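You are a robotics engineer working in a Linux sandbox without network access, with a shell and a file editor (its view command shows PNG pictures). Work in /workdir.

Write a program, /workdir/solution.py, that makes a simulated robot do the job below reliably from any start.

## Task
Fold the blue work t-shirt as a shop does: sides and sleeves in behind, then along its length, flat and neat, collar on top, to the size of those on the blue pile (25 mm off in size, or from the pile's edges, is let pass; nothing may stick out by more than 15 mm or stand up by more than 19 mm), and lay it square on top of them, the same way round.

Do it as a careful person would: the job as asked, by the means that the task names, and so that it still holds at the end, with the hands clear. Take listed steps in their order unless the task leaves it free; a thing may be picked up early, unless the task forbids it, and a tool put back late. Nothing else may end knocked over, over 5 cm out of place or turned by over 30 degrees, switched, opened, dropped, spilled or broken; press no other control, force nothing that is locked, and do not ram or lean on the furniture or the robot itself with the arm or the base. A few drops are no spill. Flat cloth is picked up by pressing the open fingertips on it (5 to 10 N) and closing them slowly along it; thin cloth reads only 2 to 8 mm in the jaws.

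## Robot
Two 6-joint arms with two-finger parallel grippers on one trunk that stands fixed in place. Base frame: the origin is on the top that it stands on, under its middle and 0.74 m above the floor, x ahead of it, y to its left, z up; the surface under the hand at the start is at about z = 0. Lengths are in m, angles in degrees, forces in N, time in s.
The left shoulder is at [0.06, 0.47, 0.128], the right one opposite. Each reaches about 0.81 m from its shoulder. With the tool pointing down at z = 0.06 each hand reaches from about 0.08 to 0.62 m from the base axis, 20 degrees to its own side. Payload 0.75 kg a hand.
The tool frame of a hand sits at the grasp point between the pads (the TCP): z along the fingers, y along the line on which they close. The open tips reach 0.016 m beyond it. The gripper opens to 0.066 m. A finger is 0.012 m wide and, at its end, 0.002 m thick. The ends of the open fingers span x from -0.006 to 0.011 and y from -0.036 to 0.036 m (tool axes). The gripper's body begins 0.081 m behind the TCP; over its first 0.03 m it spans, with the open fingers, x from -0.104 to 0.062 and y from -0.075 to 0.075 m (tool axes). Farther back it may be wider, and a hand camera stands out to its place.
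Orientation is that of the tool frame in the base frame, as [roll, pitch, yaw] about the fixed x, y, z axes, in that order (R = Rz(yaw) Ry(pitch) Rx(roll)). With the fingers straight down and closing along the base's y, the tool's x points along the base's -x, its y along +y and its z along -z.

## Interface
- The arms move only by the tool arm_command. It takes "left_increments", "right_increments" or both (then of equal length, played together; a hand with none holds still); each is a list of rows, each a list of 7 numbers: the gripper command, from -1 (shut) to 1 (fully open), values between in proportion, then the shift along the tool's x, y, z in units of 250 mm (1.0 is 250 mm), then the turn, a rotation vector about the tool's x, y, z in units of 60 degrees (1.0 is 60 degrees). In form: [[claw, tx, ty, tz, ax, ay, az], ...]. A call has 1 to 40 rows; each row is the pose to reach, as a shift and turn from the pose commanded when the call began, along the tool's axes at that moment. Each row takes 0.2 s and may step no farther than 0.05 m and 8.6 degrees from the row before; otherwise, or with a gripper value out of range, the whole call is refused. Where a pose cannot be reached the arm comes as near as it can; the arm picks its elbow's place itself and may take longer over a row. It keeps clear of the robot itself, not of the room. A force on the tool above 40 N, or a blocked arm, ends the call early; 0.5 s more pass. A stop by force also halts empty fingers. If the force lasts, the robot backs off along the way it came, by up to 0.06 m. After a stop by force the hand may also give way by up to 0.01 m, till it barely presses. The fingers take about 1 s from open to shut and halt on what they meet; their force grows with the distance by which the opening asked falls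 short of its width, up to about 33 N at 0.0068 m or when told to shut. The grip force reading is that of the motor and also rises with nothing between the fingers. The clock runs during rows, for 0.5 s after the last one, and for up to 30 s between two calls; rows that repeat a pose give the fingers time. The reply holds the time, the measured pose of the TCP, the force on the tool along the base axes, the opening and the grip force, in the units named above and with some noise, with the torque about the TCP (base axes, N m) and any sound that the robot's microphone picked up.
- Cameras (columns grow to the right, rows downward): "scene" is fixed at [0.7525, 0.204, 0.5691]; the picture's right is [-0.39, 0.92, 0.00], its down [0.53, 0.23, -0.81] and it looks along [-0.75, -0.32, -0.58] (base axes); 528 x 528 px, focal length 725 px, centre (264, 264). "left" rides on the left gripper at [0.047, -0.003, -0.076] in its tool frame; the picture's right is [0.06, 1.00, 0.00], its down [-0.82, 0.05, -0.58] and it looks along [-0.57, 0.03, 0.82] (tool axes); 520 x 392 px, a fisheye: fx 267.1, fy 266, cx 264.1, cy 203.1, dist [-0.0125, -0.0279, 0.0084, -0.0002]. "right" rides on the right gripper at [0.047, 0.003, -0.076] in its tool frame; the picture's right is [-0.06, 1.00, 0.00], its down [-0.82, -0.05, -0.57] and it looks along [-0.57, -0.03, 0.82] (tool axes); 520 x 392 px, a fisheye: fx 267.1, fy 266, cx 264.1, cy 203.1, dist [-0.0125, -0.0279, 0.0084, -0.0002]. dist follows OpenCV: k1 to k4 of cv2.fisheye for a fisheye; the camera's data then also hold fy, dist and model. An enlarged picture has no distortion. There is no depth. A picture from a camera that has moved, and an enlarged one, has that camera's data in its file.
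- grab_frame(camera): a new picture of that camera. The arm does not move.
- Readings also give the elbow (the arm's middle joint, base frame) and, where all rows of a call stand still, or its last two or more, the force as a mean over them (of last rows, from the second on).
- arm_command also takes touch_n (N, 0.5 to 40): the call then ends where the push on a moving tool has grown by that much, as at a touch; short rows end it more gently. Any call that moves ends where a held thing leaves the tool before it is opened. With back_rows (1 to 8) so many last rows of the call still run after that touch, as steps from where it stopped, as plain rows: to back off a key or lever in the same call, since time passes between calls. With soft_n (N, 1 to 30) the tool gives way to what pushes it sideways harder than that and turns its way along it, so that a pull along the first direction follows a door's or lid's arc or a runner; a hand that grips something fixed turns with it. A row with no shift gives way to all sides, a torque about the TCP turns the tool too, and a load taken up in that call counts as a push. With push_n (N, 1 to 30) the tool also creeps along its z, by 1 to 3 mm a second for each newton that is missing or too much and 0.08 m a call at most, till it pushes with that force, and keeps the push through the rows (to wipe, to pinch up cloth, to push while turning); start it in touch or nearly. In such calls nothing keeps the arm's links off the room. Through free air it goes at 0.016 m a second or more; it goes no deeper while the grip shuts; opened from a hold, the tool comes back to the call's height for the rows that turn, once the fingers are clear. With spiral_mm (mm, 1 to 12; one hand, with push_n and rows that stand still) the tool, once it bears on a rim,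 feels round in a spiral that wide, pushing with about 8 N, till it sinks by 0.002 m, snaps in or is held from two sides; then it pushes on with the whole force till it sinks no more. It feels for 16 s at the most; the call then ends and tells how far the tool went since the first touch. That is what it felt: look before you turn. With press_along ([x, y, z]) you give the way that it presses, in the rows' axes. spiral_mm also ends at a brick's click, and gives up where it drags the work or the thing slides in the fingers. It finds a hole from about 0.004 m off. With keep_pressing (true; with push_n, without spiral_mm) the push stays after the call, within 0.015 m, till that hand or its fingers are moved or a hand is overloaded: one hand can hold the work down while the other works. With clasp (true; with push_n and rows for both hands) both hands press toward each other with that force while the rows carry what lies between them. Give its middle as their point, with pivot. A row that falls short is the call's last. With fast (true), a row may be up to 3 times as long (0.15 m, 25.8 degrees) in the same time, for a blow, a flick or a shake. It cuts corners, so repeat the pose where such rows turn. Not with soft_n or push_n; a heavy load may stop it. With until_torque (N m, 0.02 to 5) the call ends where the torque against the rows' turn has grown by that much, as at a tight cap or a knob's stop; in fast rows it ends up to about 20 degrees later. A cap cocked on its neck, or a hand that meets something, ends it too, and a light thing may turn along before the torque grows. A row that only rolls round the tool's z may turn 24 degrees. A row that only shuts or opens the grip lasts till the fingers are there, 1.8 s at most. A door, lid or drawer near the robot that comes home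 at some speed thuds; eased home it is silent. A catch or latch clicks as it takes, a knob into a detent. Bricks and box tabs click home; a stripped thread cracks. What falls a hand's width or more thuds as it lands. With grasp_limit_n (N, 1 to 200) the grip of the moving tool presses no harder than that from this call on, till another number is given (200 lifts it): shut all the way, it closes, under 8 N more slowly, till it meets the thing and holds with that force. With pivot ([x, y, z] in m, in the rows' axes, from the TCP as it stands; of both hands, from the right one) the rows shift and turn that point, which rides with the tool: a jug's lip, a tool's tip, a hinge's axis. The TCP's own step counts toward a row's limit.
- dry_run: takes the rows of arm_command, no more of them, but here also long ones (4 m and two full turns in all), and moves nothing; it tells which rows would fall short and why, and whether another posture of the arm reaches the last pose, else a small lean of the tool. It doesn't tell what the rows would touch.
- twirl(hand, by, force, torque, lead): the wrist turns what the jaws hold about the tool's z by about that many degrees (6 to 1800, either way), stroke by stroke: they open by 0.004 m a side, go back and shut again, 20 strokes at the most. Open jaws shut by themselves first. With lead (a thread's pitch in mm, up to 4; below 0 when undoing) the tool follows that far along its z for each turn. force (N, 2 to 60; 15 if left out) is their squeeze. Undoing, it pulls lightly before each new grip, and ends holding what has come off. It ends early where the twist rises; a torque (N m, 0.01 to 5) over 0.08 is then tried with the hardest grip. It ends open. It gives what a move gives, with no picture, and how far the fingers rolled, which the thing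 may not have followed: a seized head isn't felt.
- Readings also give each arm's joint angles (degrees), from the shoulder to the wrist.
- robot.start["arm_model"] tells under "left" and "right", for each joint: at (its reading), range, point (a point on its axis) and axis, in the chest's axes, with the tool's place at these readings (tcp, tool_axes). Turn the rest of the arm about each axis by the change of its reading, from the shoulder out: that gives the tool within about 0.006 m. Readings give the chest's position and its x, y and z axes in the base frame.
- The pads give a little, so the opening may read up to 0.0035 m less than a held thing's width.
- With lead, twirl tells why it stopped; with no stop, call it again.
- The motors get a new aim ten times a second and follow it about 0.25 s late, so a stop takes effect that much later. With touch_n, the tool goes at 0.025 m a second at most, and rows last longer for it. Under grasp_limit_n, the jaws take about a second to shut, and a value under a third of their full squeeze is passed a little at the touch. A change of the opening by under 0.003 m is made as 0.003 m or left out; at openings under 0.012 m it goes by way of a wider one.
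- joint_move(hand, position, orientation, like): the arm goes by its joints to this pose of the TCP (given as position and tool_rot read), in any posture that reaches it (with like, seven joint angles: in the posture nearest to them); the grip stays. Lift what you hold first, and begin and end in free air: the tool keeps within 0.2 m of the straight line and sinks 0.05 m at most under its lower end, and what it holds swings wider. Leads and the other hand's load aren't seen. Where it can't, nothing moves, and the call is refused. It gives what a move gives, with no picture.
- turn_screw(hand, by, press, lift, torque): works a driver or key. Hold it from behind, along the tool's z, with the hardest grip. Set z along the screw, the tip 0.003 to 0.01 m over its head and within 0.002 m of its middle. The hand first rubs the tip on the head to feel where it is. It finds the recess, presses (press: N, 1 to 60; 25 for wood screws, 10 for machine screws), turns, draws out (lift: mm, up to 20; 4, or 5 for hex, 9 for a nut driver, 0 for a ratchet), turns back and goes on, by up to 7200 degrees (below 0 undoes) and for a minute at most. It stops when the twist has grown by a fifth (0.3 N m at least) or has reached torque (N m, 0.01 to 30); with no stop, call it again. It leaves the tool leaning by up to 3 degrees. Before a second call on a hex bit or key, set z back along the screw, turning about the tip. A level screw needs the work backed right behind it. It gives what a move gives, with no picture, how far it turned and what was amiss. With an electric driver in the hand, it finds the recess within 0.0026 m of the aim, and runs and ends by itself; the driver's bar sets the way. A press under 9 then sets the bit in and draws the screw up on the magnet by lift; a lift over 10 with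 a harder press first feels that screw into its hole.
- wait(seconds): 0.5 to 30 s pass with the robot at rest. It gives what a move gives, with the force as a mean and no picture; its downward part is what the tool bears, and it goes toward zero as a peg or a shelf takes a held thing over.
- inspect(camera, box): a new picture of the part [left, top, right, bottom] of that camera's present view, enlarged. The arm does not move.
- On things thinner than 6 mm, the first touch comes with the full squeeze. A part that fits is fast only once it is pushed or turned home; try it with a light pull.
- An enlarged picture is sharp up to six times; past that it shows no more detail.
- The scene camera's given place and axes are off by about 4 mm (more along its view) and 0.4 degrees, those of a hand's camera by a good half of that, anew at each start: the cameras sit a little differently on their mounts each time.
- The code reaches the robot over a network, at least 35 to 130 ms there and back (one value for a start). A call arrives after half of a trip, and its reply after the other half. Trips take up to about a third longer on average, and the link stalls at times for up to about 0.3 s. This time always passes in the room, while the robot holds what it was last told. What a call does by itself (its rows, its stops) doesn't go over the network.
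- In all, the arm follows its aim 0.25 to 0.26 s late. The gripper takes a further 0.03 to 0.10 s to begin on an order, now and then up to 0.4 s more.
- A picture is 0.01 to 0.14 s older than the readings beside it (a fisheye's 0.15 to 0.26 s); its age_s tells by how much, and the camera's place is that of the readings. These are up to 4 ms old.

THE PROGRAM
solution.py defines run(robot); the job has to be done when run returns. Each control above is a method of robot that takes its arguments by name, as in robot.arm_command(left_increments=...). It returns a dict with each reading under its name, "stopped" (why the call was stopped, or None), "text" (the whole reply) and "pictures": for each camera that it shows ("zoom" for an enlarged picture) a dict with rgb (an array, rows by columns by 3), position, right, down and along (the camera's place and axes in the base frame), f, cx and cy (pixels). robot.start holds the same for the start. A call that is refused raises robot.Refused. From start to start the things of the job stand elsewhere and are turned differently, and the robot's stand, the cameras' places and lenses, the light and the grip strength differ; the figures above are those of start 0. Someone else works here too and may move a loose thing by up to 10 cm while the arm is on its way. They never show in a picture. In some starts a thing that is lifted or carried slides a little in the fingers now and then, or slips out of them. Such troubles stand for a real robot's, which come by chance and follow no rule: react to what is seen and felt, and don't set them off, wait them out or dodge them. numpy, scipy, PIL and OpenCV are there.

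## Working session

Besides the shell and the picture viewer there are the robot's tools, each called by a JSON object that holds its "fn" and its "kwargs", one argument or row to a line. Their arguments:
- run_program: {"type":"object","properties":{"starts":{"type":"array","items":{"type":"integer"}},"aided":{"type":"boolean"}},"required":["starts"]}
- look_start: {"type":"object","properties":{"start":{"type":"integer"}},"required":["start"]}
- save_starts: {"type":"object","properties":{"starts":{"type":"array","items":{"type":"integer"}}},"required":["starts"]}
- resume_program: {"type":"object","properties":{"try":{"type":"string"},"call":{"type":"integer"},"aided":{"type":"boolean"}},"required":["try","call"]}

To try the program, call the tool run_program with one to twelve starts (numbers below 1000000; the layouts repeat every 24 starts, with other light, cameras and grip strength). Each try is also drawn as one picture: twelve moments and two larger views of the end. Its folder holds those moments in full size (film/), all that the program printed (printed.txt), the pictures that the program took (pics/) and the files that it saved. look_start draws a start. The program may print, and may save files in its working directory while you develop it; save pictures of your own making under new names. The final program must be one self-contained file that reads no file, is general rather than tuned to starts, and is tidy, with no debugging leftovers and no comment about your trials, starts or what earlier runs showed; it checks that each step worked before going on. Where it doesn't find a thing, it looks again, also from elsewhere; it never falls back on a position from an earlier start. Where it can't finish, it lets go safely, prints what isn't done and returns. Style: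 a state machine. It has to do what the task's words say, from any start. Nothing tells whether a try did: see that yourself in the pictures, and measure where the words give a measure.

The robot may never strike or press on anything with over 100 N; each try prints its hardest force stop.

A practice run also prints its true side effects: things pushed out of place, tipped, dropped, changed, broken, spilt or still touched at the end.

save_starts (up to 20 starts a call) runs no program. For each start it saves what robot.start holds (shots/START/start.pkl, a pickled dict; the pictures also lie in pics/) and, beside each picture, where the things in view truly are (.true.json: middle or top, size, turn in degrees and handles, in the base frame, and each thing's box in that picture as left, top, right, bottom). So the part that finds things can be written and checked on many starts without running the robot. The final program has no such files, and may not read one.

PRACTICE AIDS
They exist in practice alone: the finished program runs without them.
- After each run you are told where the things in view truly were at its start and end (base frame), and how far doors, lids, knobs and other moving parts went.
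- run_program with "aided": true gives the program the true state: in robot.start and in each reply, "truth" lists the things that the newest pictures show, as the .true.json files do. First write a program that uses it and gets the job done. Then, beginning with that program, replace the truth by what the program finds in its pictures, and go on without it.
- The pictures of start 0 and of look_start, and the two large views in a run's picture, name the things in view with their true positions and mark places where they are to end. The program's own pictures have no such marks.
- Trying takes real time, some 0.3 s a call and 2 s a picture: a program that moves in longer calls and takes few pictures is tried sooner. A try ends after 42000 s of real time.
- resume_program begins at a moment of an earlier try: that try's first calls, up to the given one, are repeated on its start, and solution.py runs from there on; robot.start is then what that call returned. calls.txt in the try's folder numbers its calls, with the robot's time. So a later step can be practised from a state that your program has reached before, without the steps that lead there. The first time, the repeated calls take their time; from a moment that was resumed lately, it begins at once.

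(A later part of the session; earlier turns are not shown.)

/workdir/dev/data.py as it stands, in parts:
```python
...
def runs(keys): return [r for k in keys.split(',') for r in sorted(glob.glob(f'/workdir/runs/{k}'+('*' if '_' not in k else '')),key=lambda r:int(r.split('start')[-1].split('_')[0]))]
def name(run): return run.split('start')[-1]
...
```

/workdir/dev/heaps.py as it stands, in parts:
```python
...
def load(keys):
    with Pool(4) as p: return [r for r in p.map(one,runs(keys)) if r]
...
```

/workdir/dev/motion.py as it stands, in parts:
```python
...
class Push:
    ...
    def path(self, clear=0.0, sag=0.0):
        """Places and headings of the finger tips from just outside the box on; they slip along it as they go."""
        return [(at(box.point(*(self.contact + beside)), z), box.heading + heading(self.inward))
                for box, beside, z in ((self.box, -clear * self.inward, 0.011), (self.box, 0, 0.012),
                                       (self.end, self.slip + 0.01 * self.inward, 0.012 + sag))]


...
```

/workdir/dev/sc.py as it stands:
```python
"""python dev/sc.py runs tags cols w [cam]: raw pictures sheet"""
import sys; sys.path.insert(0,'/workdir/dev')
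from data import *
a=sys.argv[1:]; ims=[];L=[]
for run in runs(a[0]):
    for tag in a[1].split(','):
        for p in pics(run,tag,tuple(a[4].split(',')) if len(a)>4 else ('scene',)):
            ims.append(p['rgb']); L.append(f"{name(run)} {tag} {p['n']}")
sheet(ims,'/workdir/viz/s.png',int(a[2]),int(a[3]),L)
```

{"fn": "run_program", "kwargs": {
  "starts": [688,689,690,691,692,693,694,695,696,697,698,699],
  "aided": true
}}

```text
start 688: the program ran to its end; ended at 292 s after 212 calls; force stops 0; side effects: none; picture: runs/038_start688/film.png
truly, at the start (base frame, m): blue work t-shirt middle [0.35, -0.02, 0.021], its own corners (two of the hem, then the upper outer ends) [[0.584, 0.145, 0.012], [0.505, 0.001, 0.002], [0.269, -0.191, 0.008], [0.373, 0.051, 0.035]], the middle of its top edge [0.298, -0.214, 0.002], 23% lying open
truly, at the end (base frame, m): blue work t-shirt middle [0.382, 0.516, 0.051], its own corners (two of the hem, then the upper outer ends) [[0.243, 0.422, 0.045], [0.236, 0.552, 0.045], [0.304, 0.51, 0.052], [0.288, 0.5, 0.06]], the middle of its top edge [0.206, 0.513, 0.041], 28% lying open; folded blue work t-shirt middle [0.373, 0.507, 0.029], turned 93.0 degrees; folded blue work t-shirt middle [0.359, 0.5, 0.009], turned 93.0 degrees
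The shirt goes 7 mm beyond the pile; its print lies -8 mm along and 15 mm aside from the one beneath.
Done.

start 689: the program ran to its end; ended at 295 s after 224 calls; force stops 0; side effects: none; picture: runs/038_start689/film.png
truly, at the start (base frame, m): blue work t-shirt middle [0.348, -0.252, 0.021], its own corners (two of the hem, then the upper outer ends) [[0.606, -0.127, 0.012], [0.505, -0.256, 0.002], [0.241, -0.407, 0.008], [0.383, -0.186, 0.035]], the middle of its top edge [0.266, -0.435, 0.002], 23% lying open; folded blue work t-shirt middle [0.363, 0.292, 0.029], turned 85.0 degrees; folded blue work t-shirt middle [0.346, 0.295, 0.009], turned 83.0 degrees
truly, at the end (base frame, m): blue work t-shirt middle [0.401, 0.281, 0.05], its own corners (two of the hem, then the upper outer ends) [[0.247, 0.198, 0.045], [0.267, 0.289, 0.05], [0.299, 0.272, 0.045], [0.328, 0.31, 0.061]], the middle of its top edge [0.227, 0.265, 0.041], 27% lying open; folded blue work t-shirt middle [0.361, 0.283, 0.029], turned 89.0 degrees; folded blue work t-shirt middle [0.34, 0.281, 0.009], turned 89.0 degrees
The shirt goes 25 mm beyond the pile; its print lies 28 mm along and -3 mm aside from the one beneath.
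Not done: getting the shirt square on the pile

start 690: the program ran to its end; ended at 285 s after 203 calls; force stops 0; side effects: none; picture: runs/038_start690/film.png
truly, at the start (base frame, m): blue work t-shirt middle [0.297, -0.106, 0.021], its own corners (two of the hem, then the upper outer ends) [[0.39, 0.165, 0.012], [0.411, 0.002, 0.002], [0.331, -0.292, 0.008], [0.275, -0.035, 0.035]], the middle of its top edge [0.368, -0.294, 0.002], 23% lying open; folded blue work t-shirt middle [0.386, 0.4, 0.029], turned 87.0 degrees; folded blue work t-shirt middle [0.37, 0.401, 0.009], turned 84.0 degrees
truly, at the end (base frame, m): blue work t-shirt middle [0.396, 0.41, 0.051], its own corners (two of the hem, then the upper outer ends) [[0.247, 0.343, 0.044], [0.251, 0.474, 0.044], [0.299, 0.407, 0.044], [0.298, 0.371, 0.055]], the middle of its top edge [0.221, 0.415, 0.041], 29% lying open; folded blue work t-shirt middle [0.38, 0.41, 0.029], turned 88.0 degrees; folded blue work t-shirt middle [0.364, 0.407, 0.009], turned 89.0 degrees
The shirt goes 10 mm beyond the pile; its print lies -4 mm along and 3 mm aside from the one beneath.
Done.

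start 691: the program ran to its end; ended at 281 s after 198 calls; force stops 0; side effects: none; picture: runs/038_start691/film.png
truly, at the start (base frame, m): blue work t-shirt middle [0.373, -0.006, 0.021], its own corners (two of the hem, then the upper outer ends) [[0.606, 0.161, 0.012], [0.529, 0.016, 0.002], [0.294, -0.178, 0.008], [0.396, 0.064, 0.035]], the middle of its top edge [0.324, -0.201, 0.002], 23% lying open; folded blue work t-shirt middle [0.362, 0.41, 0.029], turned 79.0 degrees; folded blue work t-shirt middle [0.346, 0.408, 0.009], turned 77.0 degrees
truly, at the end (base frame, m): blue work t-shirt middle [0.392, 0.422, 0.05], its own corners (two of the hem, then the upper outer ends) [[0.252, 0.342, 0.046], [0.247, 0.5, 0.048], [0.305, 0.415, 0.045], [0.301, 0.35, 0.049]], the middle of its top edge [0.214, 0.418, 0.041], 30% lying open; folded blue work t-shirt middle [0.383, 0.414, 0.029], turned 94.0 degrees; folded blue work t-shirt middle [0.365, 0.404, 0.009], turned 93.0 degrees
The shirt goes 17 mm beyond the pile; its print lies -16 mm along and 1 mm aside from the one beneath.
Done.

start 692: the program ran to its end; ended at 297 s after 214 calls; force stops 0; side effects: none; picture: runs/038_start692/film.png
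truly, at the start (base frame, m): blue work t-shirt middle [0.25, -0.03, 0.021], its own corners (two of the hem, then the upper outer ends) [[0.435, 0.189, 0.012], [0.396, 0.03, 0.002], [0.215, -0.215, 0.008], [0.255, 0.044, 0.035]], the middle of its top edge [0.25, -0.231, 0.002], 23% lying open; folded blue work t-shirt middle [0.36, 0.464, 0.029], turned 89.0 degrees; folded blue work t-shirt middle [0.343, 0.463, 0.009], turned 86.0 degrees
truly, at the end (base frame, m): blue work t-shirt middle [0.382, 0.473, 0.051], its own corners (two of the hem, then the upper outer ends) [[0.243, 0.392, 0.046], [0.245, 0.513, 0.051], [0.276, 0.503, 0.051], [0.29, 0.442, 0.055]], the middle of its top edge [0.204, 0.473, 0.041], 29% lying open; folded blue work t-shirt middle [0.373, 0.469, 0.029], turned 91.0 degrees; folded blue work t-shirt middle [0.356, 0.461, 0.009], turned 92.0 degrees
The shirt goes 4 mm beyond the pile; its print lies -15 mm along and 5 mm aside from the one beneath.
Done.

start 693: the program ran to its end; ended at 299 s after 210 calls; force stops 0; side effects: none; picture: runs/038_start693/film.png
truly, at the start (base frame, m): blue work t-shirt middle [0.374, 0.018, 0.021], its own corners (two of the hem, then the upper outer ends) [[0.578, 0.22, 0.012], [0.524, 0.065, 0.002], [0.323, -0.164, 0.008], [0.386, 0.091, 0.035]], the middle of its top edge [0.356, -0.182, 0.002], 23% lying open
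truly, at the end (base frame, m): blue work t-shirt middle [0.396, 0.553, 0.05], its own corners (two of the hem, then the upper outer ends) [[0.26, 0.463, 0.044], [0.25, 0.574, 0.044], [0.295, 0.574, 0.048], [0.298, 0.57, 0.056]], the middle of its top edge [0.214, 0.564, 0.041], 29% lying open; folded blue work t-shirt middle [0.382, 0.553, 0.029], turned 90.0 degrees; folded blue work t-shirt middle [0.369, 0.547, 0.009], turned 90.0 degrees
The shirt goes 5 mm beyond the pile; its print lies -10 mm along and 10 mm aside from the one beneath.
Done.

start 694: the program ran to its end; ended at 311 s after 219 calls; force stops 0; side effects: none; picture: runs/038_start694/film.png
truly, at the start (base frame, m): blue work t-shirt middle [0.408, -0.001, 0.021], its own corners (two of the hem, then the upper outer ends) [[0.596, 0.216, 0.012], [0.554, 0.057, 0.002], [0.372, -0.186, 0.008], [0.414, 0.073, 0.035]], the middle of its top edge [0.406, -0.202, 0.002], 23% lying open
truly, at the end (base frame, m): blue work t-shirt middle [0.374, 0.535, 0.05], its own corners (two of the hem, then the upper outer ends) [[0.225, 0.446, 0.046], [0.235, 0.575, 0.045], [0.265, 0.532, 0.044], [0.289, 0.49, 0.052]], the middle of its top edge [0.198, 0.518, 0.041], 30% lying open; folded blue work t-shirt middle [0.356, 0.536, 0.029], turned 92.0 degrees; folded blue work t-shirt middle [0.343, 0.526, 0.009], turned 93.0 degrees
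The shirt goes 8 mm beyond the pile; its print lies -0 mm along and -1 mm aside from the one beneath.
Done.

start 695: the program ran to its end; ended at 185 s after 131 calls; force stops 1, the hardest at 42 N; side effects: crew pile was pushed out of place; crew shirt is still touched; picture: runs/038_start695/film.png
truly, at the start (base frame, m): blue work t-shirt middle [0.361, -0.145, 0.021], its own corners (two of the hem, then the upper outer ends) [[0.605, 0.006, 0.012], [0.517, -0.133, 0.002], [0.27, -0.31, 0.008], [0.389, -0.076, 0.035]], the middle of its top edge [0.298, -0.335, 0.002], 23% lying open; folded blue work t-shirt middle [0.329, 0.21, 0.029], turned 81.0 degrees; folded blue work t-shirt middle [0.313, 0.21, 0.009], turned 79.0 degrees
truly, at the end (base frame, m): blue work t-shirt middle [0.107, 0.101, 0.05], its own corners (two of the hem, then the upper outer ends) [[0.131, 0.018, 0.001], [0.094, 0.157, 0.001], [0.092, 0.113, 0.013], [0.094, 0.039, 0.016]], the middle of its top edge [0.074, 0.083, 0.004], 14% lying open; folded blue work t-shirt middle [0.323, 0.121, 0.029], turned 96.0 degrees; folded blue work t-shirt middle [0.307, 0.117, 0.009], turned 92.0 degrees
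Stopped: a hand did not get where it was sent (stopped in row 29 (left hand): the arm was blocked (upper arm on something outside); the commanded pose is now the measured one)
Not done: folding the shirt and laying it on the pile; putting the pile back in its place

start 696: the program ran to its end; ended at 302 s after 211 calls; force stops 0; side effects: none; picture: runs/038_start696/film.png
truly, at the start (base frame, m): blue work t-shirt middle [0.36, -0.041, 0.021], its own corners (two of the hem, then the upper outer ends) [[0.582, 0.141, 0.012], [0.514, -0.009, 0.002], [0.292, -0.217, 0.008], [0.379, 0.031, 0.035]], the middle of its top edge [0.323, -0.238, 0.002], 23% lying open; folded blue work t-shirt middle [0.388, 0.42, 0.029], turned 89.0 degrees; folded blue work t-shirt middle [0.371, 0.419, 0.009], turned 86.0 degrees
truly, at the end (base frame, m): blue work t-shirt middle [0.389, 0.429, 0.052], its own corners (two of the hem, then the upper outer ends) [[0.24, 0.324, 0.047], [0.232, 0.481, 0.044], [0.263, 0.435, 0.05], [0.335, 0.401, 0.046]], the middle of its top edge [0.223, 0.396, 0.041], 29% lying open; folded blue work t-shirt middle [0.376, 0.427, 0.029], turned 88.0 degrees; folded blue work t-shirt middle [0.357, 0.426, 0.009], turned 89.0 degrees
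The shirt goes 19 mm beyond the pile; its print lies 4 mm along and 2 mm aside from the one beneath.
Done.

start 697: the program ran to its end; ended at 337 s after 227 calls; force stops 4, the hardest at 45 N; side effects: crew shirt is still touched; picture: runs/038_start697/film.png
truly, at the start (base frame, m): blue work t-shirt middle [0.394, -0.159, 0.021], its own corners (two of the hem, then the upper outer ends) [[0.595, 0.046, 0.012], [0.543, -0.11, 0.002], [0.345, -0.341, 0.008], [0.405, -0.085, 0.035]], the middle of its top edge [0.379, -0.359, 0.002], 23% lying open
truly, at the end (base frame, m): blue work t-shirt middle [0.34, 0.415, 0.045], its own corners (two of the hem, then the upper outer ends) [[0.396, 0.431, 0.052], [0.368, 0.596, 0.015], [0.207, 0.333, 0.001], [0.27, 0.322, 0.006]], the middle of its top edge [0.192, 0.329, 0.002], 31% lying open; folded blue work t-shirt middle [0.409, 0.453, 0.029], turned 80.0 degrees; folded blue work t-shirt middle [0.388, 0.452, 0.009], turned 80.0 degrees
The shirt goes 66 mm beyond the pile; its print lies -142 mm along and -56 mm aside from the one beneath.
Not done: getting the shirt square on the pile

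start 698: the program ran to its end; ended at 281 s after 210 calls; force stops 0; side effects: none; picture: runs/038_start698/film.png
truly, at the start (base frame, m): blue work t-shirt middle [0.35, -0.206, 0.021], its own corners (two of the hem, then the upper outer ends) [[0.51, 0.032, 0.012], [0.488, -0.131, 0.002], [0.335, -0.394, 0.008], [0.347, -0.131, 0.035]], the middle of its top edge [0.371, -0.405, 0.002], 23% lying open; folded blue work t-shirt middle [0.347, 0.246, 0.029], turned 102.0 degrees; folded blue work t-shirt middle [0.334, 0.234, 0.009], turned 100.0 degrees
truly, at the end (base frame, m): blue work t-shirt middle [0.361, 0.254, 0.051], its own corners (two of the hem, then the upper outer ends) [[0.207, 0.132, 0.049], [0.214, 0.29, 0.047], [0.267, 0.264, 0.047], [0.279, 0.242, 0.051]], the middle of its top edge [0.188, 0.254, 0.041], 29% lying open; folded blue work t-shirt middle [0.35, 0.249, 0.029], turned 93.0 degrees; folded blue work t-shirt middle [0.339, 0.243, 0.009], turned 93.0 degrees
The shirt goes 13 mm beyond the pile; its print lies -3 mm along and 5 mm aside from the one beneath.
Done.

start 699: the program ran to its end; ended at 286 s after 210 calls; force stops 0; side effects: none; picture: runs/038_start699/film.png
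truly, at the start (base frame, m): blue work t-shirt middle [0.333, -0.264, 0.021], its own corners (two of the hem, then the upper outer ends) [[0.562, -0.092, 0.012], [0.488, -0.238, 0.002], [0.258, -0.437, 0.008], [0.354, -0.193, 0.035]], the middle of its top edge [0.288, -0.46, 0.002], 23% lying open; folded blue work t-shirt middle [0.358, 0.295, 0.029], turned 103.0 degrees; folded blue work t-shirt middle [0.346, 0.283, 0.009], turned 100.0 degrees
truly, at the end (base frame, m): blue work t-shirt middle [0.381, 0.296, 0.05], its own corners (two of the hem, then the upper outer ends) [[0.241, 0.206, 0.046], [0.236, 0.333, 0.047], [0.286, 0.33, 0.048], [0.295, 0.253, 0.047]], the middle of its top edge [0.2, 0.283, 0.041], 30% lying open; folded blue work t-shirt middle [0.371, 0.297, 0.029], turned 96.0 degrees; folded blue work t-shirt middle [0.36, 0.289, 0.009], turned 95.0 degrees
The shirt goes 8 mm beyond the pile; its print lies -14 mm along and -2 mm aside from the one beneath.
Done.
```

```bash
cd /workdir; mkdir -p dev/old038 && cp dev/{core,find,motion,job}.py dev/old038/; sed -n '/## take_fold/,$p' runs/038_start695/log.txt | cut -c1-420 | head -40; grep -E "## (pile|push|plan)" runs/038_start695/log.txt; echo; echo ======; grep -n -i "stop" runs/038_start697/log.txt | cut -c1-400
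```

```text
## take_fold
   truth takefold own [[0.391, 0.192, 0.041], [0.263, 0.203, 0.041], [0.387, -0.306, 0.005], [0.296, -0.343, 0.006]] N [0.336, -0.467, 0.002] open 0.51 top 0.065 corners [[0.462, -0.454, 0.02], [0.461, 0.195, 0.053], [0.216, 0.192, 0.055], [0.214, -0.463, 0.009]]
   slabs ([0.323, 0.121, 0.029], 96.0) ([0.307, 0.117, 0.009], 92.0)
## strip {'centre': [0.34, -0.311], 'heading': 90.218, 'length': 0.347, 'width': 0.27} {'centre': [0.331, 0.119], 'heading': 5.526, 'length': 0.347, 'width': 0.276} [ 0.339 -0.119]
[117 t=160.9 real=1989] strip L[ 0.243 -0.112  0.17 ] F[-3 19 -5] w0.0660 R[ 0.429 -0.119  0.164] F[-14 -12  -6] w0.0660 
[118 t=162.4 real=1997] strip L[ 0.262 -0.113  0.046] F[ 0 -3  3] w0.0660 R[ 0.409 -0.122  0.038] F[3 2 3] w0.0660 
[121 t=163.5 real=2030] strip L[ 0.268 -0.119  0.023] F[-4 14 14] w0.0660 R[ 0.411 -0.12   0.017] F[ 3  2 16] w0.0660 
[122 t=164.3 real=2049] strip L[ 0.269 -0.122  0.023] F[-4 14 18] w0.0660 R[ 0.411 -0.119  0.017] F[ 0 -2 19] w0.0660 
[123 t=165.0 real=2065] strip L[ 0.27  -0.124  0.023] F[ 0 -7 21] w0.0660 R[ 0.411 -0.119  0.017] F[-2 -3 19] w0.0660 
[124 t=165.8 real=2081] strip L[ 0.27  -0.124  0.023] F[-1 -7 22] w0.0660 R[ 0.412 -0.119  0.016] F[-2 -3 22] w0.0660 
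[125 t=168.2 real=2139] strip L[ 0.275 -0.125  0.021] F[  4 -13  17] w0.0063 R[ 0.414 -0.118  0.017] F[ 0 -2 19] w0.0080 
[126 t=170.3 real=2186] strip L[ 0.266 -0.114  0.062] F[ 1 -6 -5] w0.0055 R[ 0.406 -0.123  0.06 ] F[ 0  0 -6] w0.0067 
## lifted
## lay_on_pile
[127 t=177.1 real=2319] layonpile L[0.104 0.167 0.352] F[ 3 -2  2] w0.0053 R[0.123 0.027 0.349] F[3 8 6] w0.0065 stopped in row 29 (left hand): the arm was blocked (upper arm on something outside); the commanded pose is now the measured one
     text: the left upper arm leant on something, up to 44 N | hardest press of base, trunk or arm so far: 43 N | stops so far: 1 | stopped in row 29 (left hand): the arm was blocked (upper arm on something outside); the commanded pose is now the measured one
[128 t=179.0 real=2350] layonpile L[0.111 0.17  0.232] F[-1  0 -5] w0.0053 R[0.133 0.021 0.234] F[-1 -6 -4] w0.0065 stopped in row 7 (right hand): the force on the tool passed its limit at 42 N (the readings are from after the stop) (hand on the other arm); the commanded pose is now the measured one
     text: the left upper arm leant on something, up to 6 N | hardest press of base, trunk or arm so far: 43 N | stops so far: 2, the hardest at 42 N | stopped in row 7 (right hand): the force on the tool passed its limit at 42 N (the readings are from after the stop) (hand on the other arm); the commanded pos
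[129 t=181.3 real=2392] layonpile L[0.111 0.17  0.233] F[ 1 -1  1] w0.0660 R[0.132 0.021 0.234] F[1 2 0] w0.0660 
     text: hardest press of base, trunk or arm so far: 43 N | stops so far: 2, the hardest at 42 N
[130 t=182.5 real=2413] layonpile L[0.107 0.171 0.355] F[ 0  6 -6] w0.0660 R[0.123 0.022 0.349] F[ 0  1 -4] w0.0660 
     text: hardest press of base, trunk or arm so far: 43 N | stops so far: 2, the hardest at 42 N
[131 t=185.5 real=2460] layonpile L[0.317 0.417 0.312] F[-7  1 -5] w0.0660 R[ 0.319 -0.428  0.311] F[-6  0 -5] w0.0660 
     text: hardest press of base, trunk or arm so far: 43 N | stops so far: 2, the hardest at 42 N
## pile {'centre': [0.336, 0.208], 'heading': -8.065, 'length': 0.347, 'width': 0.276} -0.818
## push [0.336 0.201] -12.57 [0.355 0.122] 0
## plan [0.353 0.122] -6.801

======
102:[127 t=190.8 real=2487] strip L[ 0.288 -0.016  0.062] F[ 0 -1  2] w0.0655 R[ 0.428 -0.03   0.054] F[-13 -12   0] w0.0659 stopped in row 3 (left hand): the force on the tool passed its limit at 42 N (the readings are from after the stop); the commanded pose is now the measured one
103:     text: stops so far: 1, the hardest at 42 N | stopped in row 3 (left hand): the force on the tool passed its limit at 42 N (the readings are from after the stop); the commanded pose is now the measured one
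104:[128 t=192.2 real=2525] strip L[ 0.289 -0.025  0.063] F[ 0 -1  2] w0.0655 R[ 0.435 -0.029  0.05 ] F[ 0 -2  4] w0.0659 stopped in row 4 (left hand): the force on the tool passed its limit at 43 N (the readings are from after the stop); the commanded pose is now the measured one
105:     text: stops so far: 2, the hardest at 43 N | stopped in row 4 (left hand): the force on the tool passed its limit at 43 N (the readings are from after the stop); the commanded pose is now the measured one
106:[129 t=193.9 real=2560] strip L[ 0.288 -0.033  0.064] F[ 1 -4  1] w0.0655 R[ 0.439 -0.03   0.049] F[-1 -2  5] w0.0659 stopped in row 5 (left hand): the force on the tool passed its limit at 40 N (the readings are from after the stop); the commanded pose is now the measured one
107:     text: stops so far: 3, the hardest at 43 N | stopped in row 5 (left hand): the force on the tool passed its limit at 40 N (the readings are from after the stop); the commanded pose is now the measured one
108:[130 t=195.5 real=2595] strip L[ 0.287 -0.044  0.065] F[ 3 -8  1] w0.0655 R[ 0.445 -0.031  0.049] F[5 2 5] w0.0655 stopped in row 5 (right hand): the force on the tool passed its limit at 45 N (the readings are from after the stop); the commanded pose is now the measured one
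109:     text: stops so far: 4, the hardest at 45 N | stopped in row 5 (right hand): the force on the tool passed its limit at 45 N (the readings are from after the stop); the commanded pose is now the measured one
111:     text: stops so far: 4, the hardest at 45 N
113:     text: stops so far: 4, the hardest at 45 N
116:     text: stops so far: 4, the hardest at 45 N
118:     text: stops so far: 4, the hardest at 45 N
120:     text: stops so far: 4, the hardest at 45 N
122:     text: stops so far: 4, the hardest at 45 N
125:     text: stops so far: 4, the hardest at 45 N
129:     text: stops so far: 4, the hardest at 45 N
132:     text: stops so far: 4, the hardest at 45 N
136:     text: stops so far: 4, the hardest at 45 N
138:     text: stops so far: 4, the hardest at 45 N
144:     text: stops so far: 4, the hardest at 45 N
146:     text: stops so far: 4, the hardest at 45 N
148:     text: stops so far: 4, the hardest at 45 N
153:     text: stops so far: 4, the hardest at 45 N
155:     text: stops so far: 4, the hardest at 45 N
157:     text: stops so far: 4, the hardest at 45 N
159:     text: stops so far: 4, the hardest at 45 N
161:     text: stops so far: 4, the hardest at 45 N
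163:     text: stops so far: 4, the hardest at 45 N
165:     text: stops so far: 4, the hardest at 45 N
167:     text: stops so far: 4, the hardest at 45 N
169:     text: stops so far: 4, the hardest at 45 N
171:     text: stops so far: 4, the hardest at 45 N
173:     text: stops so far: 4, the hardest at 45 N
176:     text: stops so far: 4, the hardest at 45 N
178:     text: stops so far: 4, the hardest at 45 N
180:     text: stops so far: 4, the hardest at 45 N
185:     text: stops so far: 4, the hardest at 45 N
187:     text: stops so far: 4, the hardest at 45 N
189:     text: stops so far: 4, the hardest at 45 N
191:     text: stops so far: 4, the hardest at 45 N
193:     text: stops so far: 4, the hardest at 45 N
195:     text: stops so far: 4, the hardest at 45 N
197:     text: stops so far: 4, the hardest at 45 N
199:     text: stops so far: 4, the hardest at 45 N
201:     text: stops so far: 4, the hardest at 45 N
203:     text: stops so far: 4, the hardest at 45 N
205:     text: stops so far: 4, the hardest at 45 N
208:     text: stops so far: 4, the hardest at 45 N
210:     text: stops so far: 4, the hardest at 45 N
216:     text: stops so far: 4, the hardest at 45 N
218:     text: stops so far: 4, the hardest at 45 N
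220:     text: stops so far: 4, the hardest at 45 N
222:     text: stops so far: 4, the hardest at 45 N
225:     text: stops so far: 4, the hardest at 45 N
227:     text: stops so far: 4, the hardest at 45 N
232:     text: stops so far: 4, the hardest at 45 N
234:     text: stops so far: 4, the hardest at 45 N
236:     text: stops so far: 4, the hardest at 45 N
239:     text: stops so far: 4, the hardest at 45 N
241:     text: stops so far: 4, the hardest at 45 N
246:     text: stops so far: 4, the hardest at 45 N
```

View /workdir/runs/038_start695/film.png

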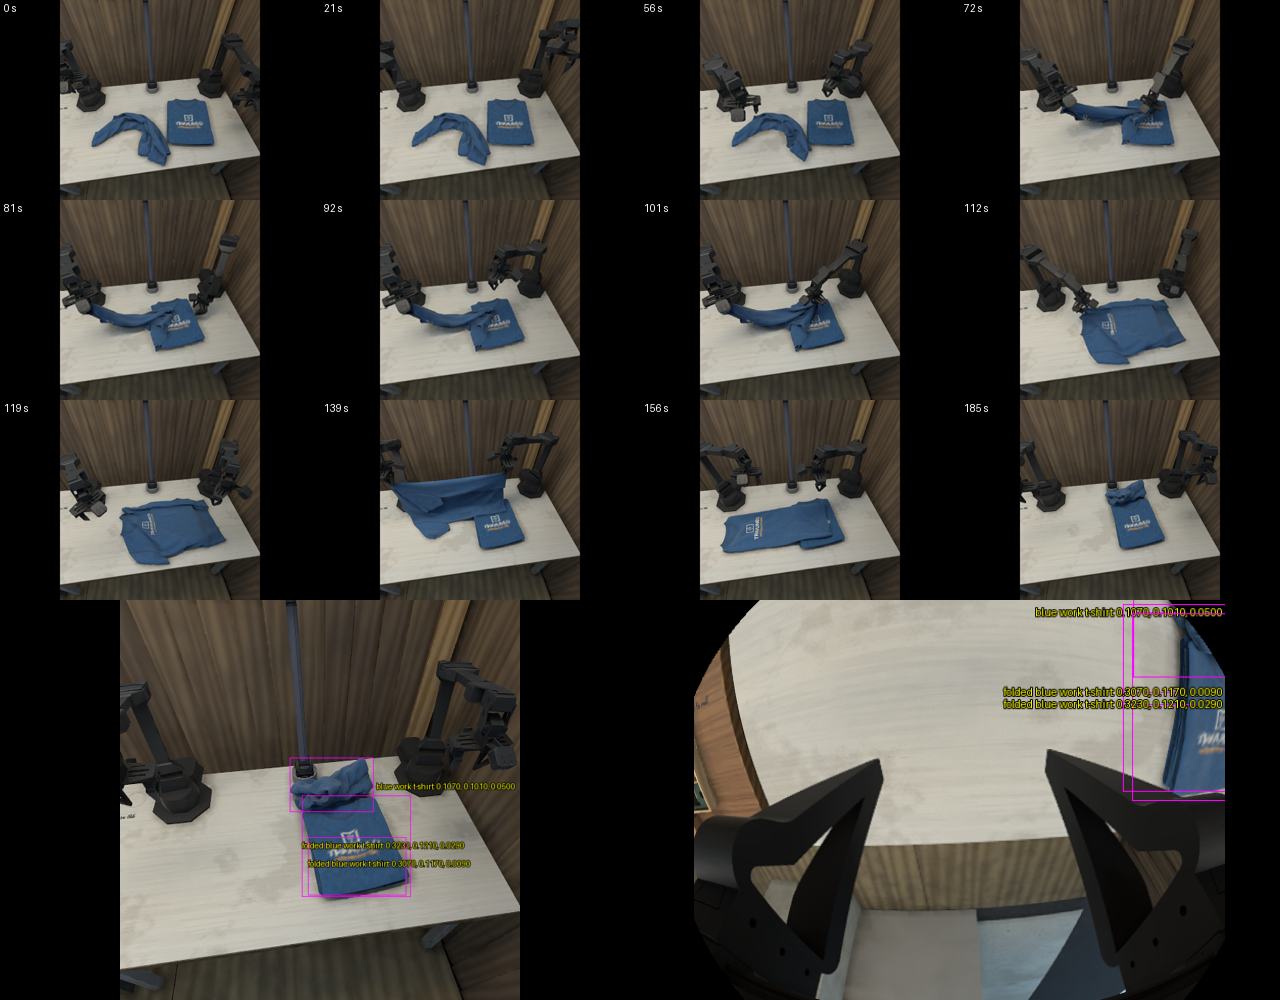

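View /workdir/runs/038_start697/film.png

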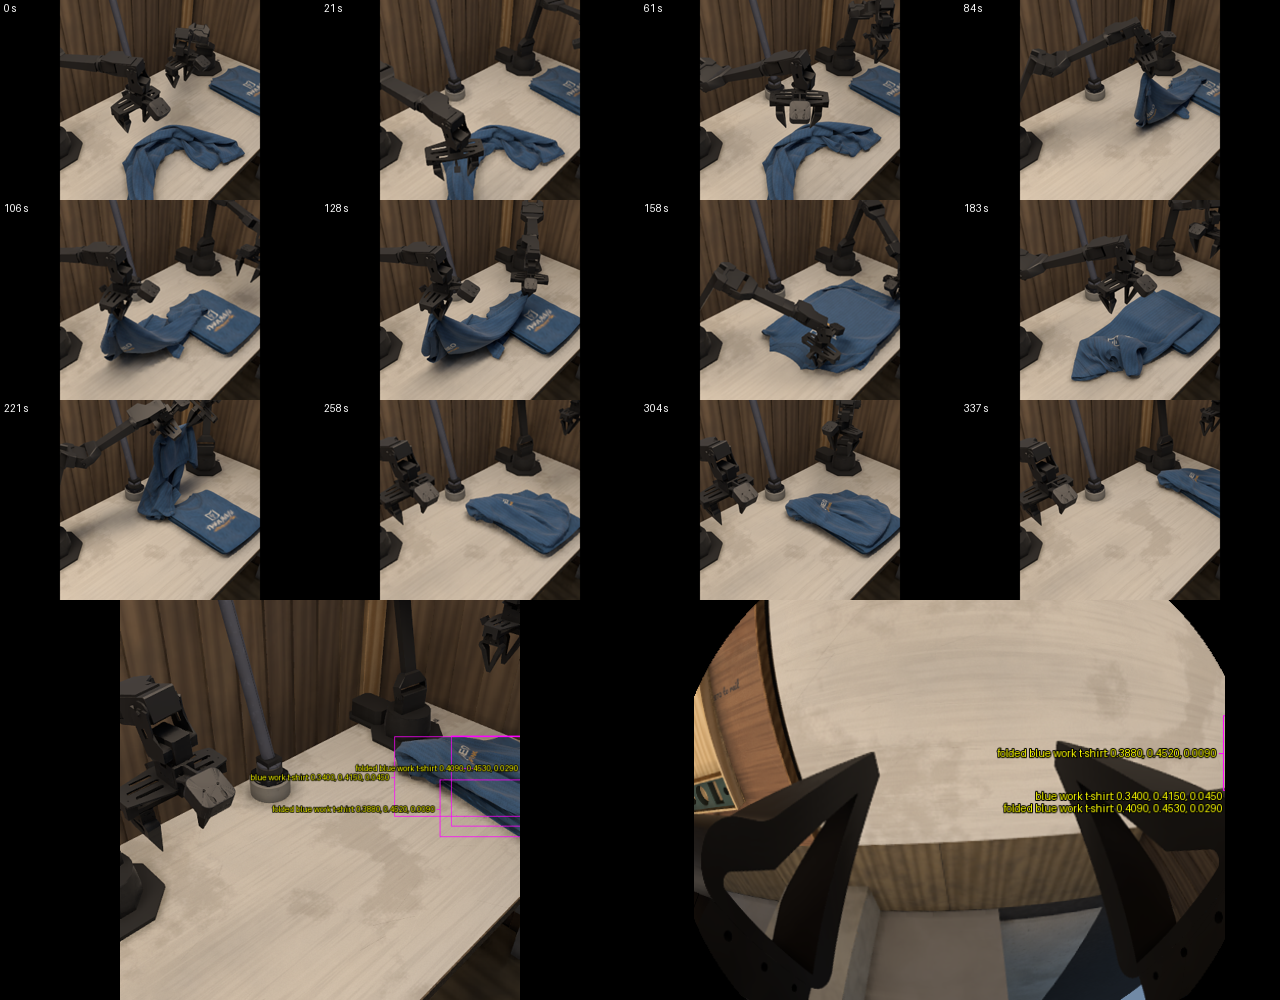

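```bash
cd /workdir && sed -n '/## up/,/## lifted/p' runs/038_start697/log.txt | cut -c1-330 | head -40; cat > /tmp/t.py <<'E'
import sys; sys.path.insert(0,'/workdir/dev')
from data import *
for run in runs('038')+runs('037'):
    H=pickle.load(open(run+'/hist.pkl','rb'))
    q=[q for n,t,q in H if t=='layonpile'][0]; L=open(run+'/log.txt').read()
    import re
    print(name(run),'elbowL',q['left_elbow'],'R',q['right_elbow'],'L',q['left_position'],np.round(q['left_joint angles']),re.search(r'## pile .*} (.*)',L)[1])
E
python /tmp/t.py; python dev/sc.py 038_start697 foldsides,hang2,turn,takefold 3 528
```

```text
## up
   truth up own [[0.624, 0.412, 0.142], [0.535, 0.39, 0.553], [0.533, -0.091, 0.382], [0.577, -0.088, 0.017]] N [0.57, -0.207, 0.382] open 0.13 top 0.597 corners [[0.627, 0.412, 0.154], [0.517, 0.395, 0.536], [0.527, -0.195, 0.511], [0.59, -0.214, 0.309]]
[86 t=136.6 real=1910] up L[0.208 0.389 0.126] F[ 3 -8  2] w0.0030 R[ 0.246 -0.19   0.093] F[0 6 3] w0.0041 
[87 t=138.1 real=1932] up L[0.209 0.394 0.124] F[1 0 3] w0.0462 R[ 0.247 -0.196  0.089] F[1 3 3] w0.0459 
[88 t=139.4 real=1936] up L[0.239 0.423 0.209] F[-4  0 -6] w0.0462 R[ 0.263 -0.216  0.192] F[ 0  0 -4] w0.0459 
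[89 t=141.8 real=1938] up L[0.403 0.183 0.311] F[-12  10 -10] w0.0659 R[ 0.405 -0.298  0.307] F[-6 -3 -5] w0.0659 
[92 t=144.1 real=1940] up L[0.403 0.183 0.311] F[ 6 -5  6] w0.0659 R[ 0.404 -0.176  0.306] F[-10 -10 -10] w0.0659 
[95 t=145.7 real=1943] up L[0.466 0.303 0.304] F[ 3 -2  0] w0.0659 
   truth up own [[0.541, 0.414, 0.002], [0.249, 0.354, 0.018], [0.217, -0.101, 0.001], [0.547, -0.086, 0.001]] N [0.317, -0.22, 0.002] open 0.71 top 0.058 corners [[0.529, -0.168, 0.009], [0.541, 0.414, 0.002], [0.164, 0.377, 0.004], [0.188, -0.229, 0.033]]
   neck found [ 0.386 -0.229] truth [ 0.386 -0.229] True
## fold_sides
   truth foldsides own [[0.541, 0.414, 0.002], [0.249, 0.354, 0.018], [0.217, -0.101, 0.001], [0.547, -0.086, 0.001]] N [0.317, -0.22, 0.002] open 0.71 top 0.058 corners [[0.529, -0.168, 0.009], [0.541, 0.414, 0.002], [0.164, 0.377, 0.004], [0.188, -0.229, 0.033]]
## side [ 0.446 -0.181] [0.442 0.385]
[99 t=150.9 real=1948] side L[0.442 0.385 0.051] F[ 1 -1  3] w0.0451 R[ 0.449 -0.177  0.045] F[0 1 3] w0.0448 
[102 t=152.1 real=1959] side L[0.443 0.385 0.018] F[ 1 -1 12] w0.0451 R[ 0.452 -0.176  0.018] F[0 0 9] w0.0448 
[103 t=157.7 real=2082] side L[0.443 0.385 0.018] F[ 0  0 10] w0.0070 R[ 0.454 -0.176  0.018] F[ 6  4 12] w0.0067 
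[104 t=159.2 real=2111] side L[0.449 0.373 0.141] F[ 1  0 -6] w0.0033 R[ 0.451 -0.231  0.133] F[ 0  2 -5] w0.0030 
[105 t=163.2 real=2173] side L[0.358 0.193 0.55 ] F[-1  2 -4] w0.0033 R[ 0.369 -0.445  0.543] F[ 2  2 -4] w0.0030 
## hang2
   truth hang2 own [[0.396, 0.202, 0.476], [0.357, 0.198, 0.181], [0.357, -0.321, 0.067], [0.403, -0.34, 0.347]] N [0.387, -0.466, 0.401] open 0.11 top 0.556 corners [[0.404, -0.486, 0.326], [0.396, 0.202, 0.476], [0.346, 0.197, 0.227], [0.363, -0.472, 0.483]]
[107 t=166.7 real=2222] hang2 L[0.192 0.183 0.327] F[  4 -10   6] w0.0033 R[ 0.187 -0.45   0.314] F[3 2 4] w0.0030 
## turn
   truth turn own [[0.216, 0.2, 0.239], [0.304, 0.192, 0.042], [0.36, -0.312, 0.001], [0.213, -0.347, 0.114]] N [0.195, -0.472, 0.175] open 0.29 top 0.327 corners [[0.221, -0.494, 0.104], [0.307, 0.194, 0.053], [0.183, 0.196, 0.269], [0.168, -0.476, 0.258]]
[109 t=170.4 real=2282] turn L[0.463 0.176 0.074] F[-10   7   0] w0.0033 R[ 0.472 -0.437  0.032] F[-8 -1  2] w0.0030 
[110 t=171.6 real=2302] turn L[0.464 0.176 0.074] F[-9  6  0] w0.0303 R[ 0.473 -0.437  0.032] F[-7 -1  0] w0.0300 
[111 t=172.9 real=2321] turn L[0.479 0.182 0.189] F[-12   9  -5] w0.0303 R[ 0.488 -0.442  0.135] F[ 2  2 -5] w0.0300 
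[112 t=175.0 real=2354] turn L[0.405 0.18  0.3  ] F[ 0  0 -6] w0.0659 R[ 0.347 -0.298  0.3  ] F[ 1  0 -5] w0.0659 
[115 t=177.3 real=2386] turn L[0.404 0.24  0.306] F[12 -8  9] w0.0659 R[ 0.227 -0.235  0.306] F[4 6 4] w0.0659 
[118 t=179.8 real=2426] turn R[ 0.404 -0.175  0.307] F[-5 -4 -4] w0.0659 
[120 t=182.0 real=2440] turn R[ 0.408 -0.234  0.3  ] F[12  8  7] w0.0659 
## take_fold
   truth takefold own [[0.412, 0.191, 0.041], [0.306, 0.181, 0.041], [0.362, -0.315, 0.001], [0.41, -0.217, 0.001]] N [0.411, -0.234, 0.015] open 0.4 top 0.091 corners [[0.352, -0.373, 0.002], [0.489, 0.191, 0.05], [0.21, 0.179, 0.055], [0.272, -0.34, 0.004]]
   slabs ([0.379, 0.113, 0.029], 91.0) ([0.362, 0.119, 0.009], 90.0)
## strip {'centre': [0.313, -0.21], 'heading': 78.093, 'length': 0.355, 'width': 0.27} {'centre': [0.378, 0.114], 'heading': 1.11, 'length': 0.355, 'width': 0.276} [ 0.353 -0.019]
[123 t=187.7 real=2445] strip L[0.268 0.005 0.181] F[-2 10 -3] w0.0659 R[ 0.441 -0.043  0.172] F[-14 -10  -5] w0.0659 
[124 t=189.2 real=2450] strip L[ 0.288 -0.004  0.061] F[-2 -2 11] w0.0659 R[ 0.422 -0.032  0.053] F[-12 -12   9] w0.0655 
[127 t=190.8 real=2487] strip L[ 0.288 -0.016  0.062] F[ 0 -1  2] w0.0655 R[ 0.428 -0.03   0.054] F[-13 -12   0] w0.0659 stopped in row 3 (left hand): the force on the tool passed its limit at 42 N (the readings are from after the stop); the commanded pose is now the measured one
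     text: stops so far: 1, the hardest at 42 N | stopped in row 3 (left hand): the force on the tool passed its limit at 42 N (the readings are from after the stop); the commanded pose is now the measured one
[128 t=192.2 real=2525] strip L[ 0.289 -0.025  0.063] F[ 0 -1  2] w0.0655 R[ 0.435 -0.029  0.05 ] F[ 0 -2  4] w0.0659 stopped in row 4 (left hand): the force on the tool passed its limit at 43 N (the readings are from after the stop); the commanded pose is now the measured one
     text: stops so far: 2, the hardest at 43 N | stopped in row 4 (left hand): the force on the tool passed its limit at 43 N (the readings are from after the stop); the commanded pose is now the measured one
688 elbowL [0.0452, 0.4868, 0.4331] R [0.1421, -0.2991, 0.3679] L [0.1583, 0.1598, 0.3752] [ 50. -16.   0.  87.  39.  93. -15.] -0.668
689 elbowL [0.022, 0.5119, 0.429] R [0.1199, -0.326, 0.391] L [0.1492, 0.1728, 0.3692] [ 48. -22.   0.  96.  41.  88. -24.] -0.82
690 elbowL [0.0359, 0.498, 0.4319] R [0.169, -0.288, 0.3491] L [0.1642, 0.1872, 0.3574] [ 49. -18.   0.  90.  32.  95. -27.] -0.72
691 elbowL [0.0169, 0.5209, 0.4269] R [0.13, -0.324, 0.3881] L [0.1512, 0.1653, 0.3729] [ 50. -24.   0.  98.  40.  82. -24.] -0.664
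692 elbowL [0.044, 0.4871, 0.433] R [0.1318, -0.2888, 0.3641] L [0.1563, 0.1784, 0.3698] [ 48. -16.   0.  88.  39.  99. -27.] -0.568
693 elbowL [0.0241, 0.5069, 0.429] R [0.14, -0.306, 0.374] L [0.166, 0.1846, 0.3608] [ 46. -21.   0.  95.  38.  90. -22.] -0.62
694 elbowL [0.0341, 0.5, 0.4311] R [0.1609, -0.2819, 0.3469] L [0.1566, 0.1803, 0.3636] [ 49. -19.   0.  91.  36.  94. -22.] -0.618
695 elbowL [0.0201, 0.5393, 0.4228] R [0.1081, -0.329, 0.3949] L [0.1045, 0.1668, 0.3524] [ 60. -26.   0. 102.  35.  80. -14.] -0.818
696 elbowL [0.044, 0.4911, 0.4329] R [0.1369, -0.299, 0.3701] L [0.1587, 0.1648, 0.3646] [ 52. -16.   0.  88.  34.  93. -24.] -0.618
697 elbowL [0.0241, 0.5071, 0.429] R [0.125, -0.3169, 0.385] L [0.1623, 0.1777, 0.3692] [ 45. -21.   0.  95.  42.  89. -30.] -0.72
698 elbowL [0.0299, 0.5049, 0.4302] R [0.16, -0.286, 0.3508] L [0.1445, 0.1934, 0.3617] [ 50. -20.   0.  92.  35.  97. -26.] -0.814
699 elbowL [0.0111, 0.513, 0.4271] R [0.122, -0.3069, 0.3801] L [0.1573, 0.2053, 0.3649] [ 42. -24.   0.  97.  42.  95. -31.] -0.822
676 elbowL [-0.004, 0.53, 0.421] R [0.107, -0.3642, 0.411] L [0.1478, 0.196, 0.3691] [ 43. -28.   0. 102.  45.  86. -31.] -0.566
677 elbowL [-0.0051, 0.532, 0.4199] R [0.108, -0.3679, 0.4121] L [0.142, 0.2023, 0.3655] [ 43. -28.   0. 102.  44.  88. -30.] -0.566
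678 elbowL [0.001, 0.52, 0.424] R [0.1249, -0.3341, 0.3939] L [0.1554, 0.1883, 0.3872] [ 40. -26.   0. 100.  51.  88. -31.] -0.666
679 elbowL [0.0039, 0.509, 0.4261] R [0.0822, -0.345, 0.4061] L [0.1422, 0.2286, 0.3748] [ 34. -24.   0.  99.  52. 104. -48.] -0.812
680 elbowL [0.024, 0.504, 0.4299] R [0.1289, -0.325, 0.389] L [0.1724, 0.1829, 0.371] [ 43. -21.   0.  94.  42.  91. -29.] -0.72
681 elbowL [0.012, 0.5129, 0.427] R [0.131, -0.332, 0.3922] L [0.1633, 0.1865, 0.3811] [ 42. -23.   0.  97.  46.  89. -29.] -0.568
682 elbowL [0.0161, 0.5109, 0.4281] R [0.126, -0.3152, 0.383] L [0.1575, 0.197, 0.367] [ 43. -23.   0.  96.  42.  94. -30.] -0.62
683 elbowL [0.0169, 0.5259, 0.4258] R [0.1189, -0.3489, 0.4019] L [0.1455, 0.1704, 0.3663] [ 52. -25.   0.  98.  36.  82. -16.] -0.818
684 elbowL [0.0219, 0.5071, 0.4291] R [0.1401, -0.2959, 0.3671] L [0.1677, 0.1936, 0.3635] [ 44. -21.   0.  94.  39.  93. -30.] -0.62
685 elbowL [0.022, 0.5101, 0.4289] R [0.1199, -0.319, 0.3867] L [0.1488, 0.1853, 0.3706] [ 47. -22.   0.  95.  41.  92. -25.] -0.812
686 elbowL [0.0231, 0.5269, 0.426] R [0.1172, -0.2931, 0.3711] L [0.1099, 0.1753, 0.3651] [ 57. -24.   0.  97.  36.  88. -14.] -0.818
687 elbowL [0.0121, 0.513, 0.4269] R [0.1201, -0.3259, 0.391] L [0.1486, 0.2059, 0.3796] [ 42. -23.   0.  94.  43.  97. -30.] -0.67
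```

View /workdir/viz/s.png

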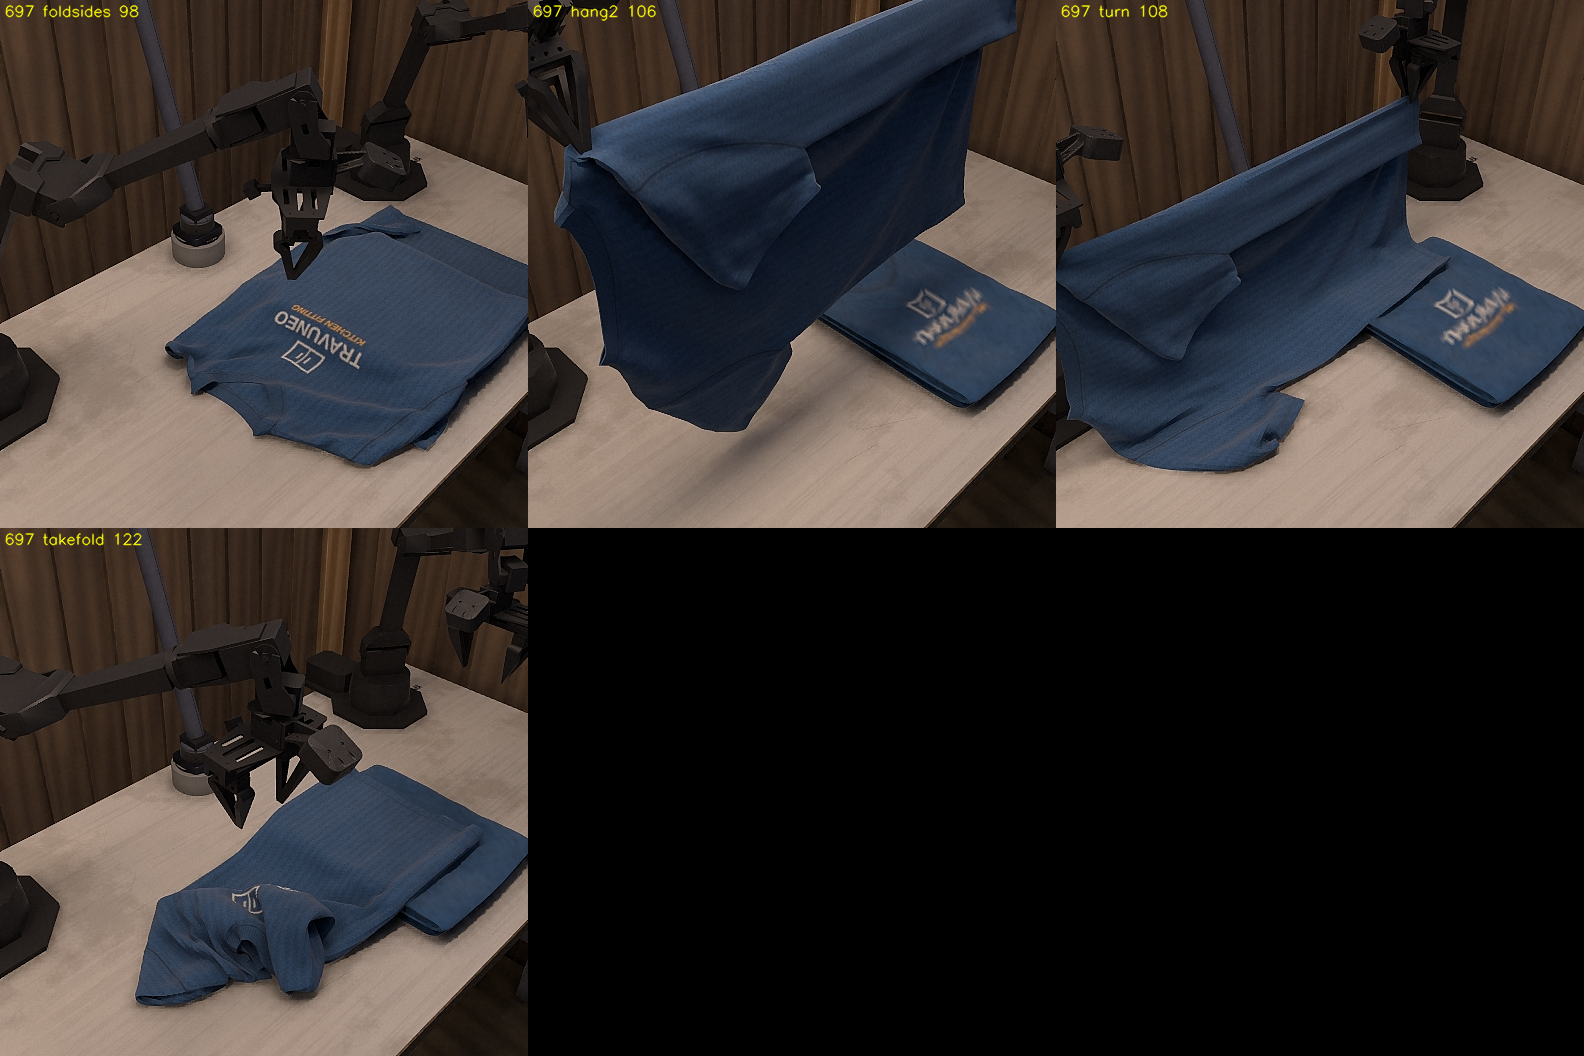

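```bash
cd /workdir && python dev/sc.py 038_start697 side,hover,turn 4 480 right; ls runs/038_start697/pics | sed -n '60,100p' | tr '\n' ' '; grep -n "text" runs/038_start697/log.txt | head -3 | cut -c1-200; cat dev/rec.py
```

```text
059_scene.png 061_left.json 061_left.png 063_left.json 063_left.png 064_scene.json 064_scene.png 066_left.json 066_left.png 071_left.json 071_left.png 074_left.json 074_left.png 075_scene.json 075_scene.png 077_left.json 077_left.png 082_left.json 082_left.png 084_left.json 084_left.png 087_left.json 087_left.png 089_left.json 089_left.png 090_scene.json 090_scene.png 092_left.json 092_left.png 097_scene.json 097_scene.png 099_scene.json 099_scene.png 105_left.json 105_left.png 106_right.json 106_right.png 108_left.json 108_left.png 109_right.json 109_right.png 103:     text: stops so far: 1, the hardest at 42 N | stopped in row 3 (left hand): the force on the tool passed its limit at 42 N (the readings are from after the stop); the commanded pose is now the
105:     text: stops so far: 2, the hardest at 43 N | stopped in row 4 (left hand): the force on the tool passed its limit at 43 N (the readings are from after the stop); the commanded pose is now the
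107:     text: stops so far: 3, the hardest at 43 N | stopped in row 5 (left hand): the force on the tool passed its limit at 40 N (the readings are from after the stop); the commanded pose is now the
"""dev-only recorder around the robot: logs calls, saves pictures with truth"""
import pickle,time,numpy as np,os
np.set_printoptions(precision=3,suppress=True,linewidth=200)
def log(*a):
    with open('log.txt','a') as f: print(*a,file=f)
def START(): return int(os.getcwd().split('start')[-1].split('_')[0])
class Rec:
    def __init__(s,robot):
        s._r=robot; s.start=robot.start; s.Refused=robot.Refused; s.n=0; s.k=0; s.t0=time.time(); s.last=robot.start; s.truth={}; s.tag=''; s.hist=[]; s.hands=None
        s._note(robot.start)
    def _note(s,r):
        for t in r.get('truth') or []:
            s.truth['shirt' if 'neck' in t else ('top' if t['centre'][2]>.02 else 'low') if 'folded' in t['name'] else t['name']]=t
    def __getattr__(s,name):
        def call(**k):
            r=getattr(s._r,name)(**k); s.n+=1; s._note(r)
            if 'left_position' in r: s.last=r
            rd={k_:v for k_,v in s.last.items() if k_ not in('pictures','truth','arm_model')}
            if name=='arm_command':
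                s.hist.append((s.n,s.tag,rd)); pickle.dump(s.hist,open('hist.pkl','wb'))
                log(f"[{s.n} t={r['time_s']} real={time.time()-s.t0:.0f}] {s.tag}",*[f"{h[0].upper()}{np.array(r[h+'_position'])} F{np.round(r[h+'_wrist_force']).astype(int)} w{r[h+'_gripper_width']:.4f}" for h in('left','right') if h+'_increments' in k],r['stopped'] or '')
                extra=[l for l in r['text'].split('\n') if 'reach' in l or not l.startswith(('time_s','left','right','chest')) and l.strip()]
                if extra: log('     text:',' | '.join(extra)[:300])
            if name in('grab_frame','inspect'):
                p=dict(next(iter(r['pictures'].values()))); p.update(cam=k['camera'],read=rd,truth=r.get('truth'),n=s.n)
                if s.hands is not None: p['cal']={h:(a.offsets,a.mount) for h,a in s.hands.arm.items()}
                s.k+=1; pickle.dump(p,open(f"p{s.k:03d}_{s.tag}_{k['camera']}.pkl",'wb'))
            return r
        return call
    def scene(s,tag=None):
        if tag: s.tag=tag
        s.grab_frame(camera='scene'); t=s.truth.get('shirt')
        if t: log('   truth',s.tag,'own',t['own_corners'],'N',t['neck'],'open',t['lies_open'],'top',t['top_z'],'corners',t['corners'])
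```

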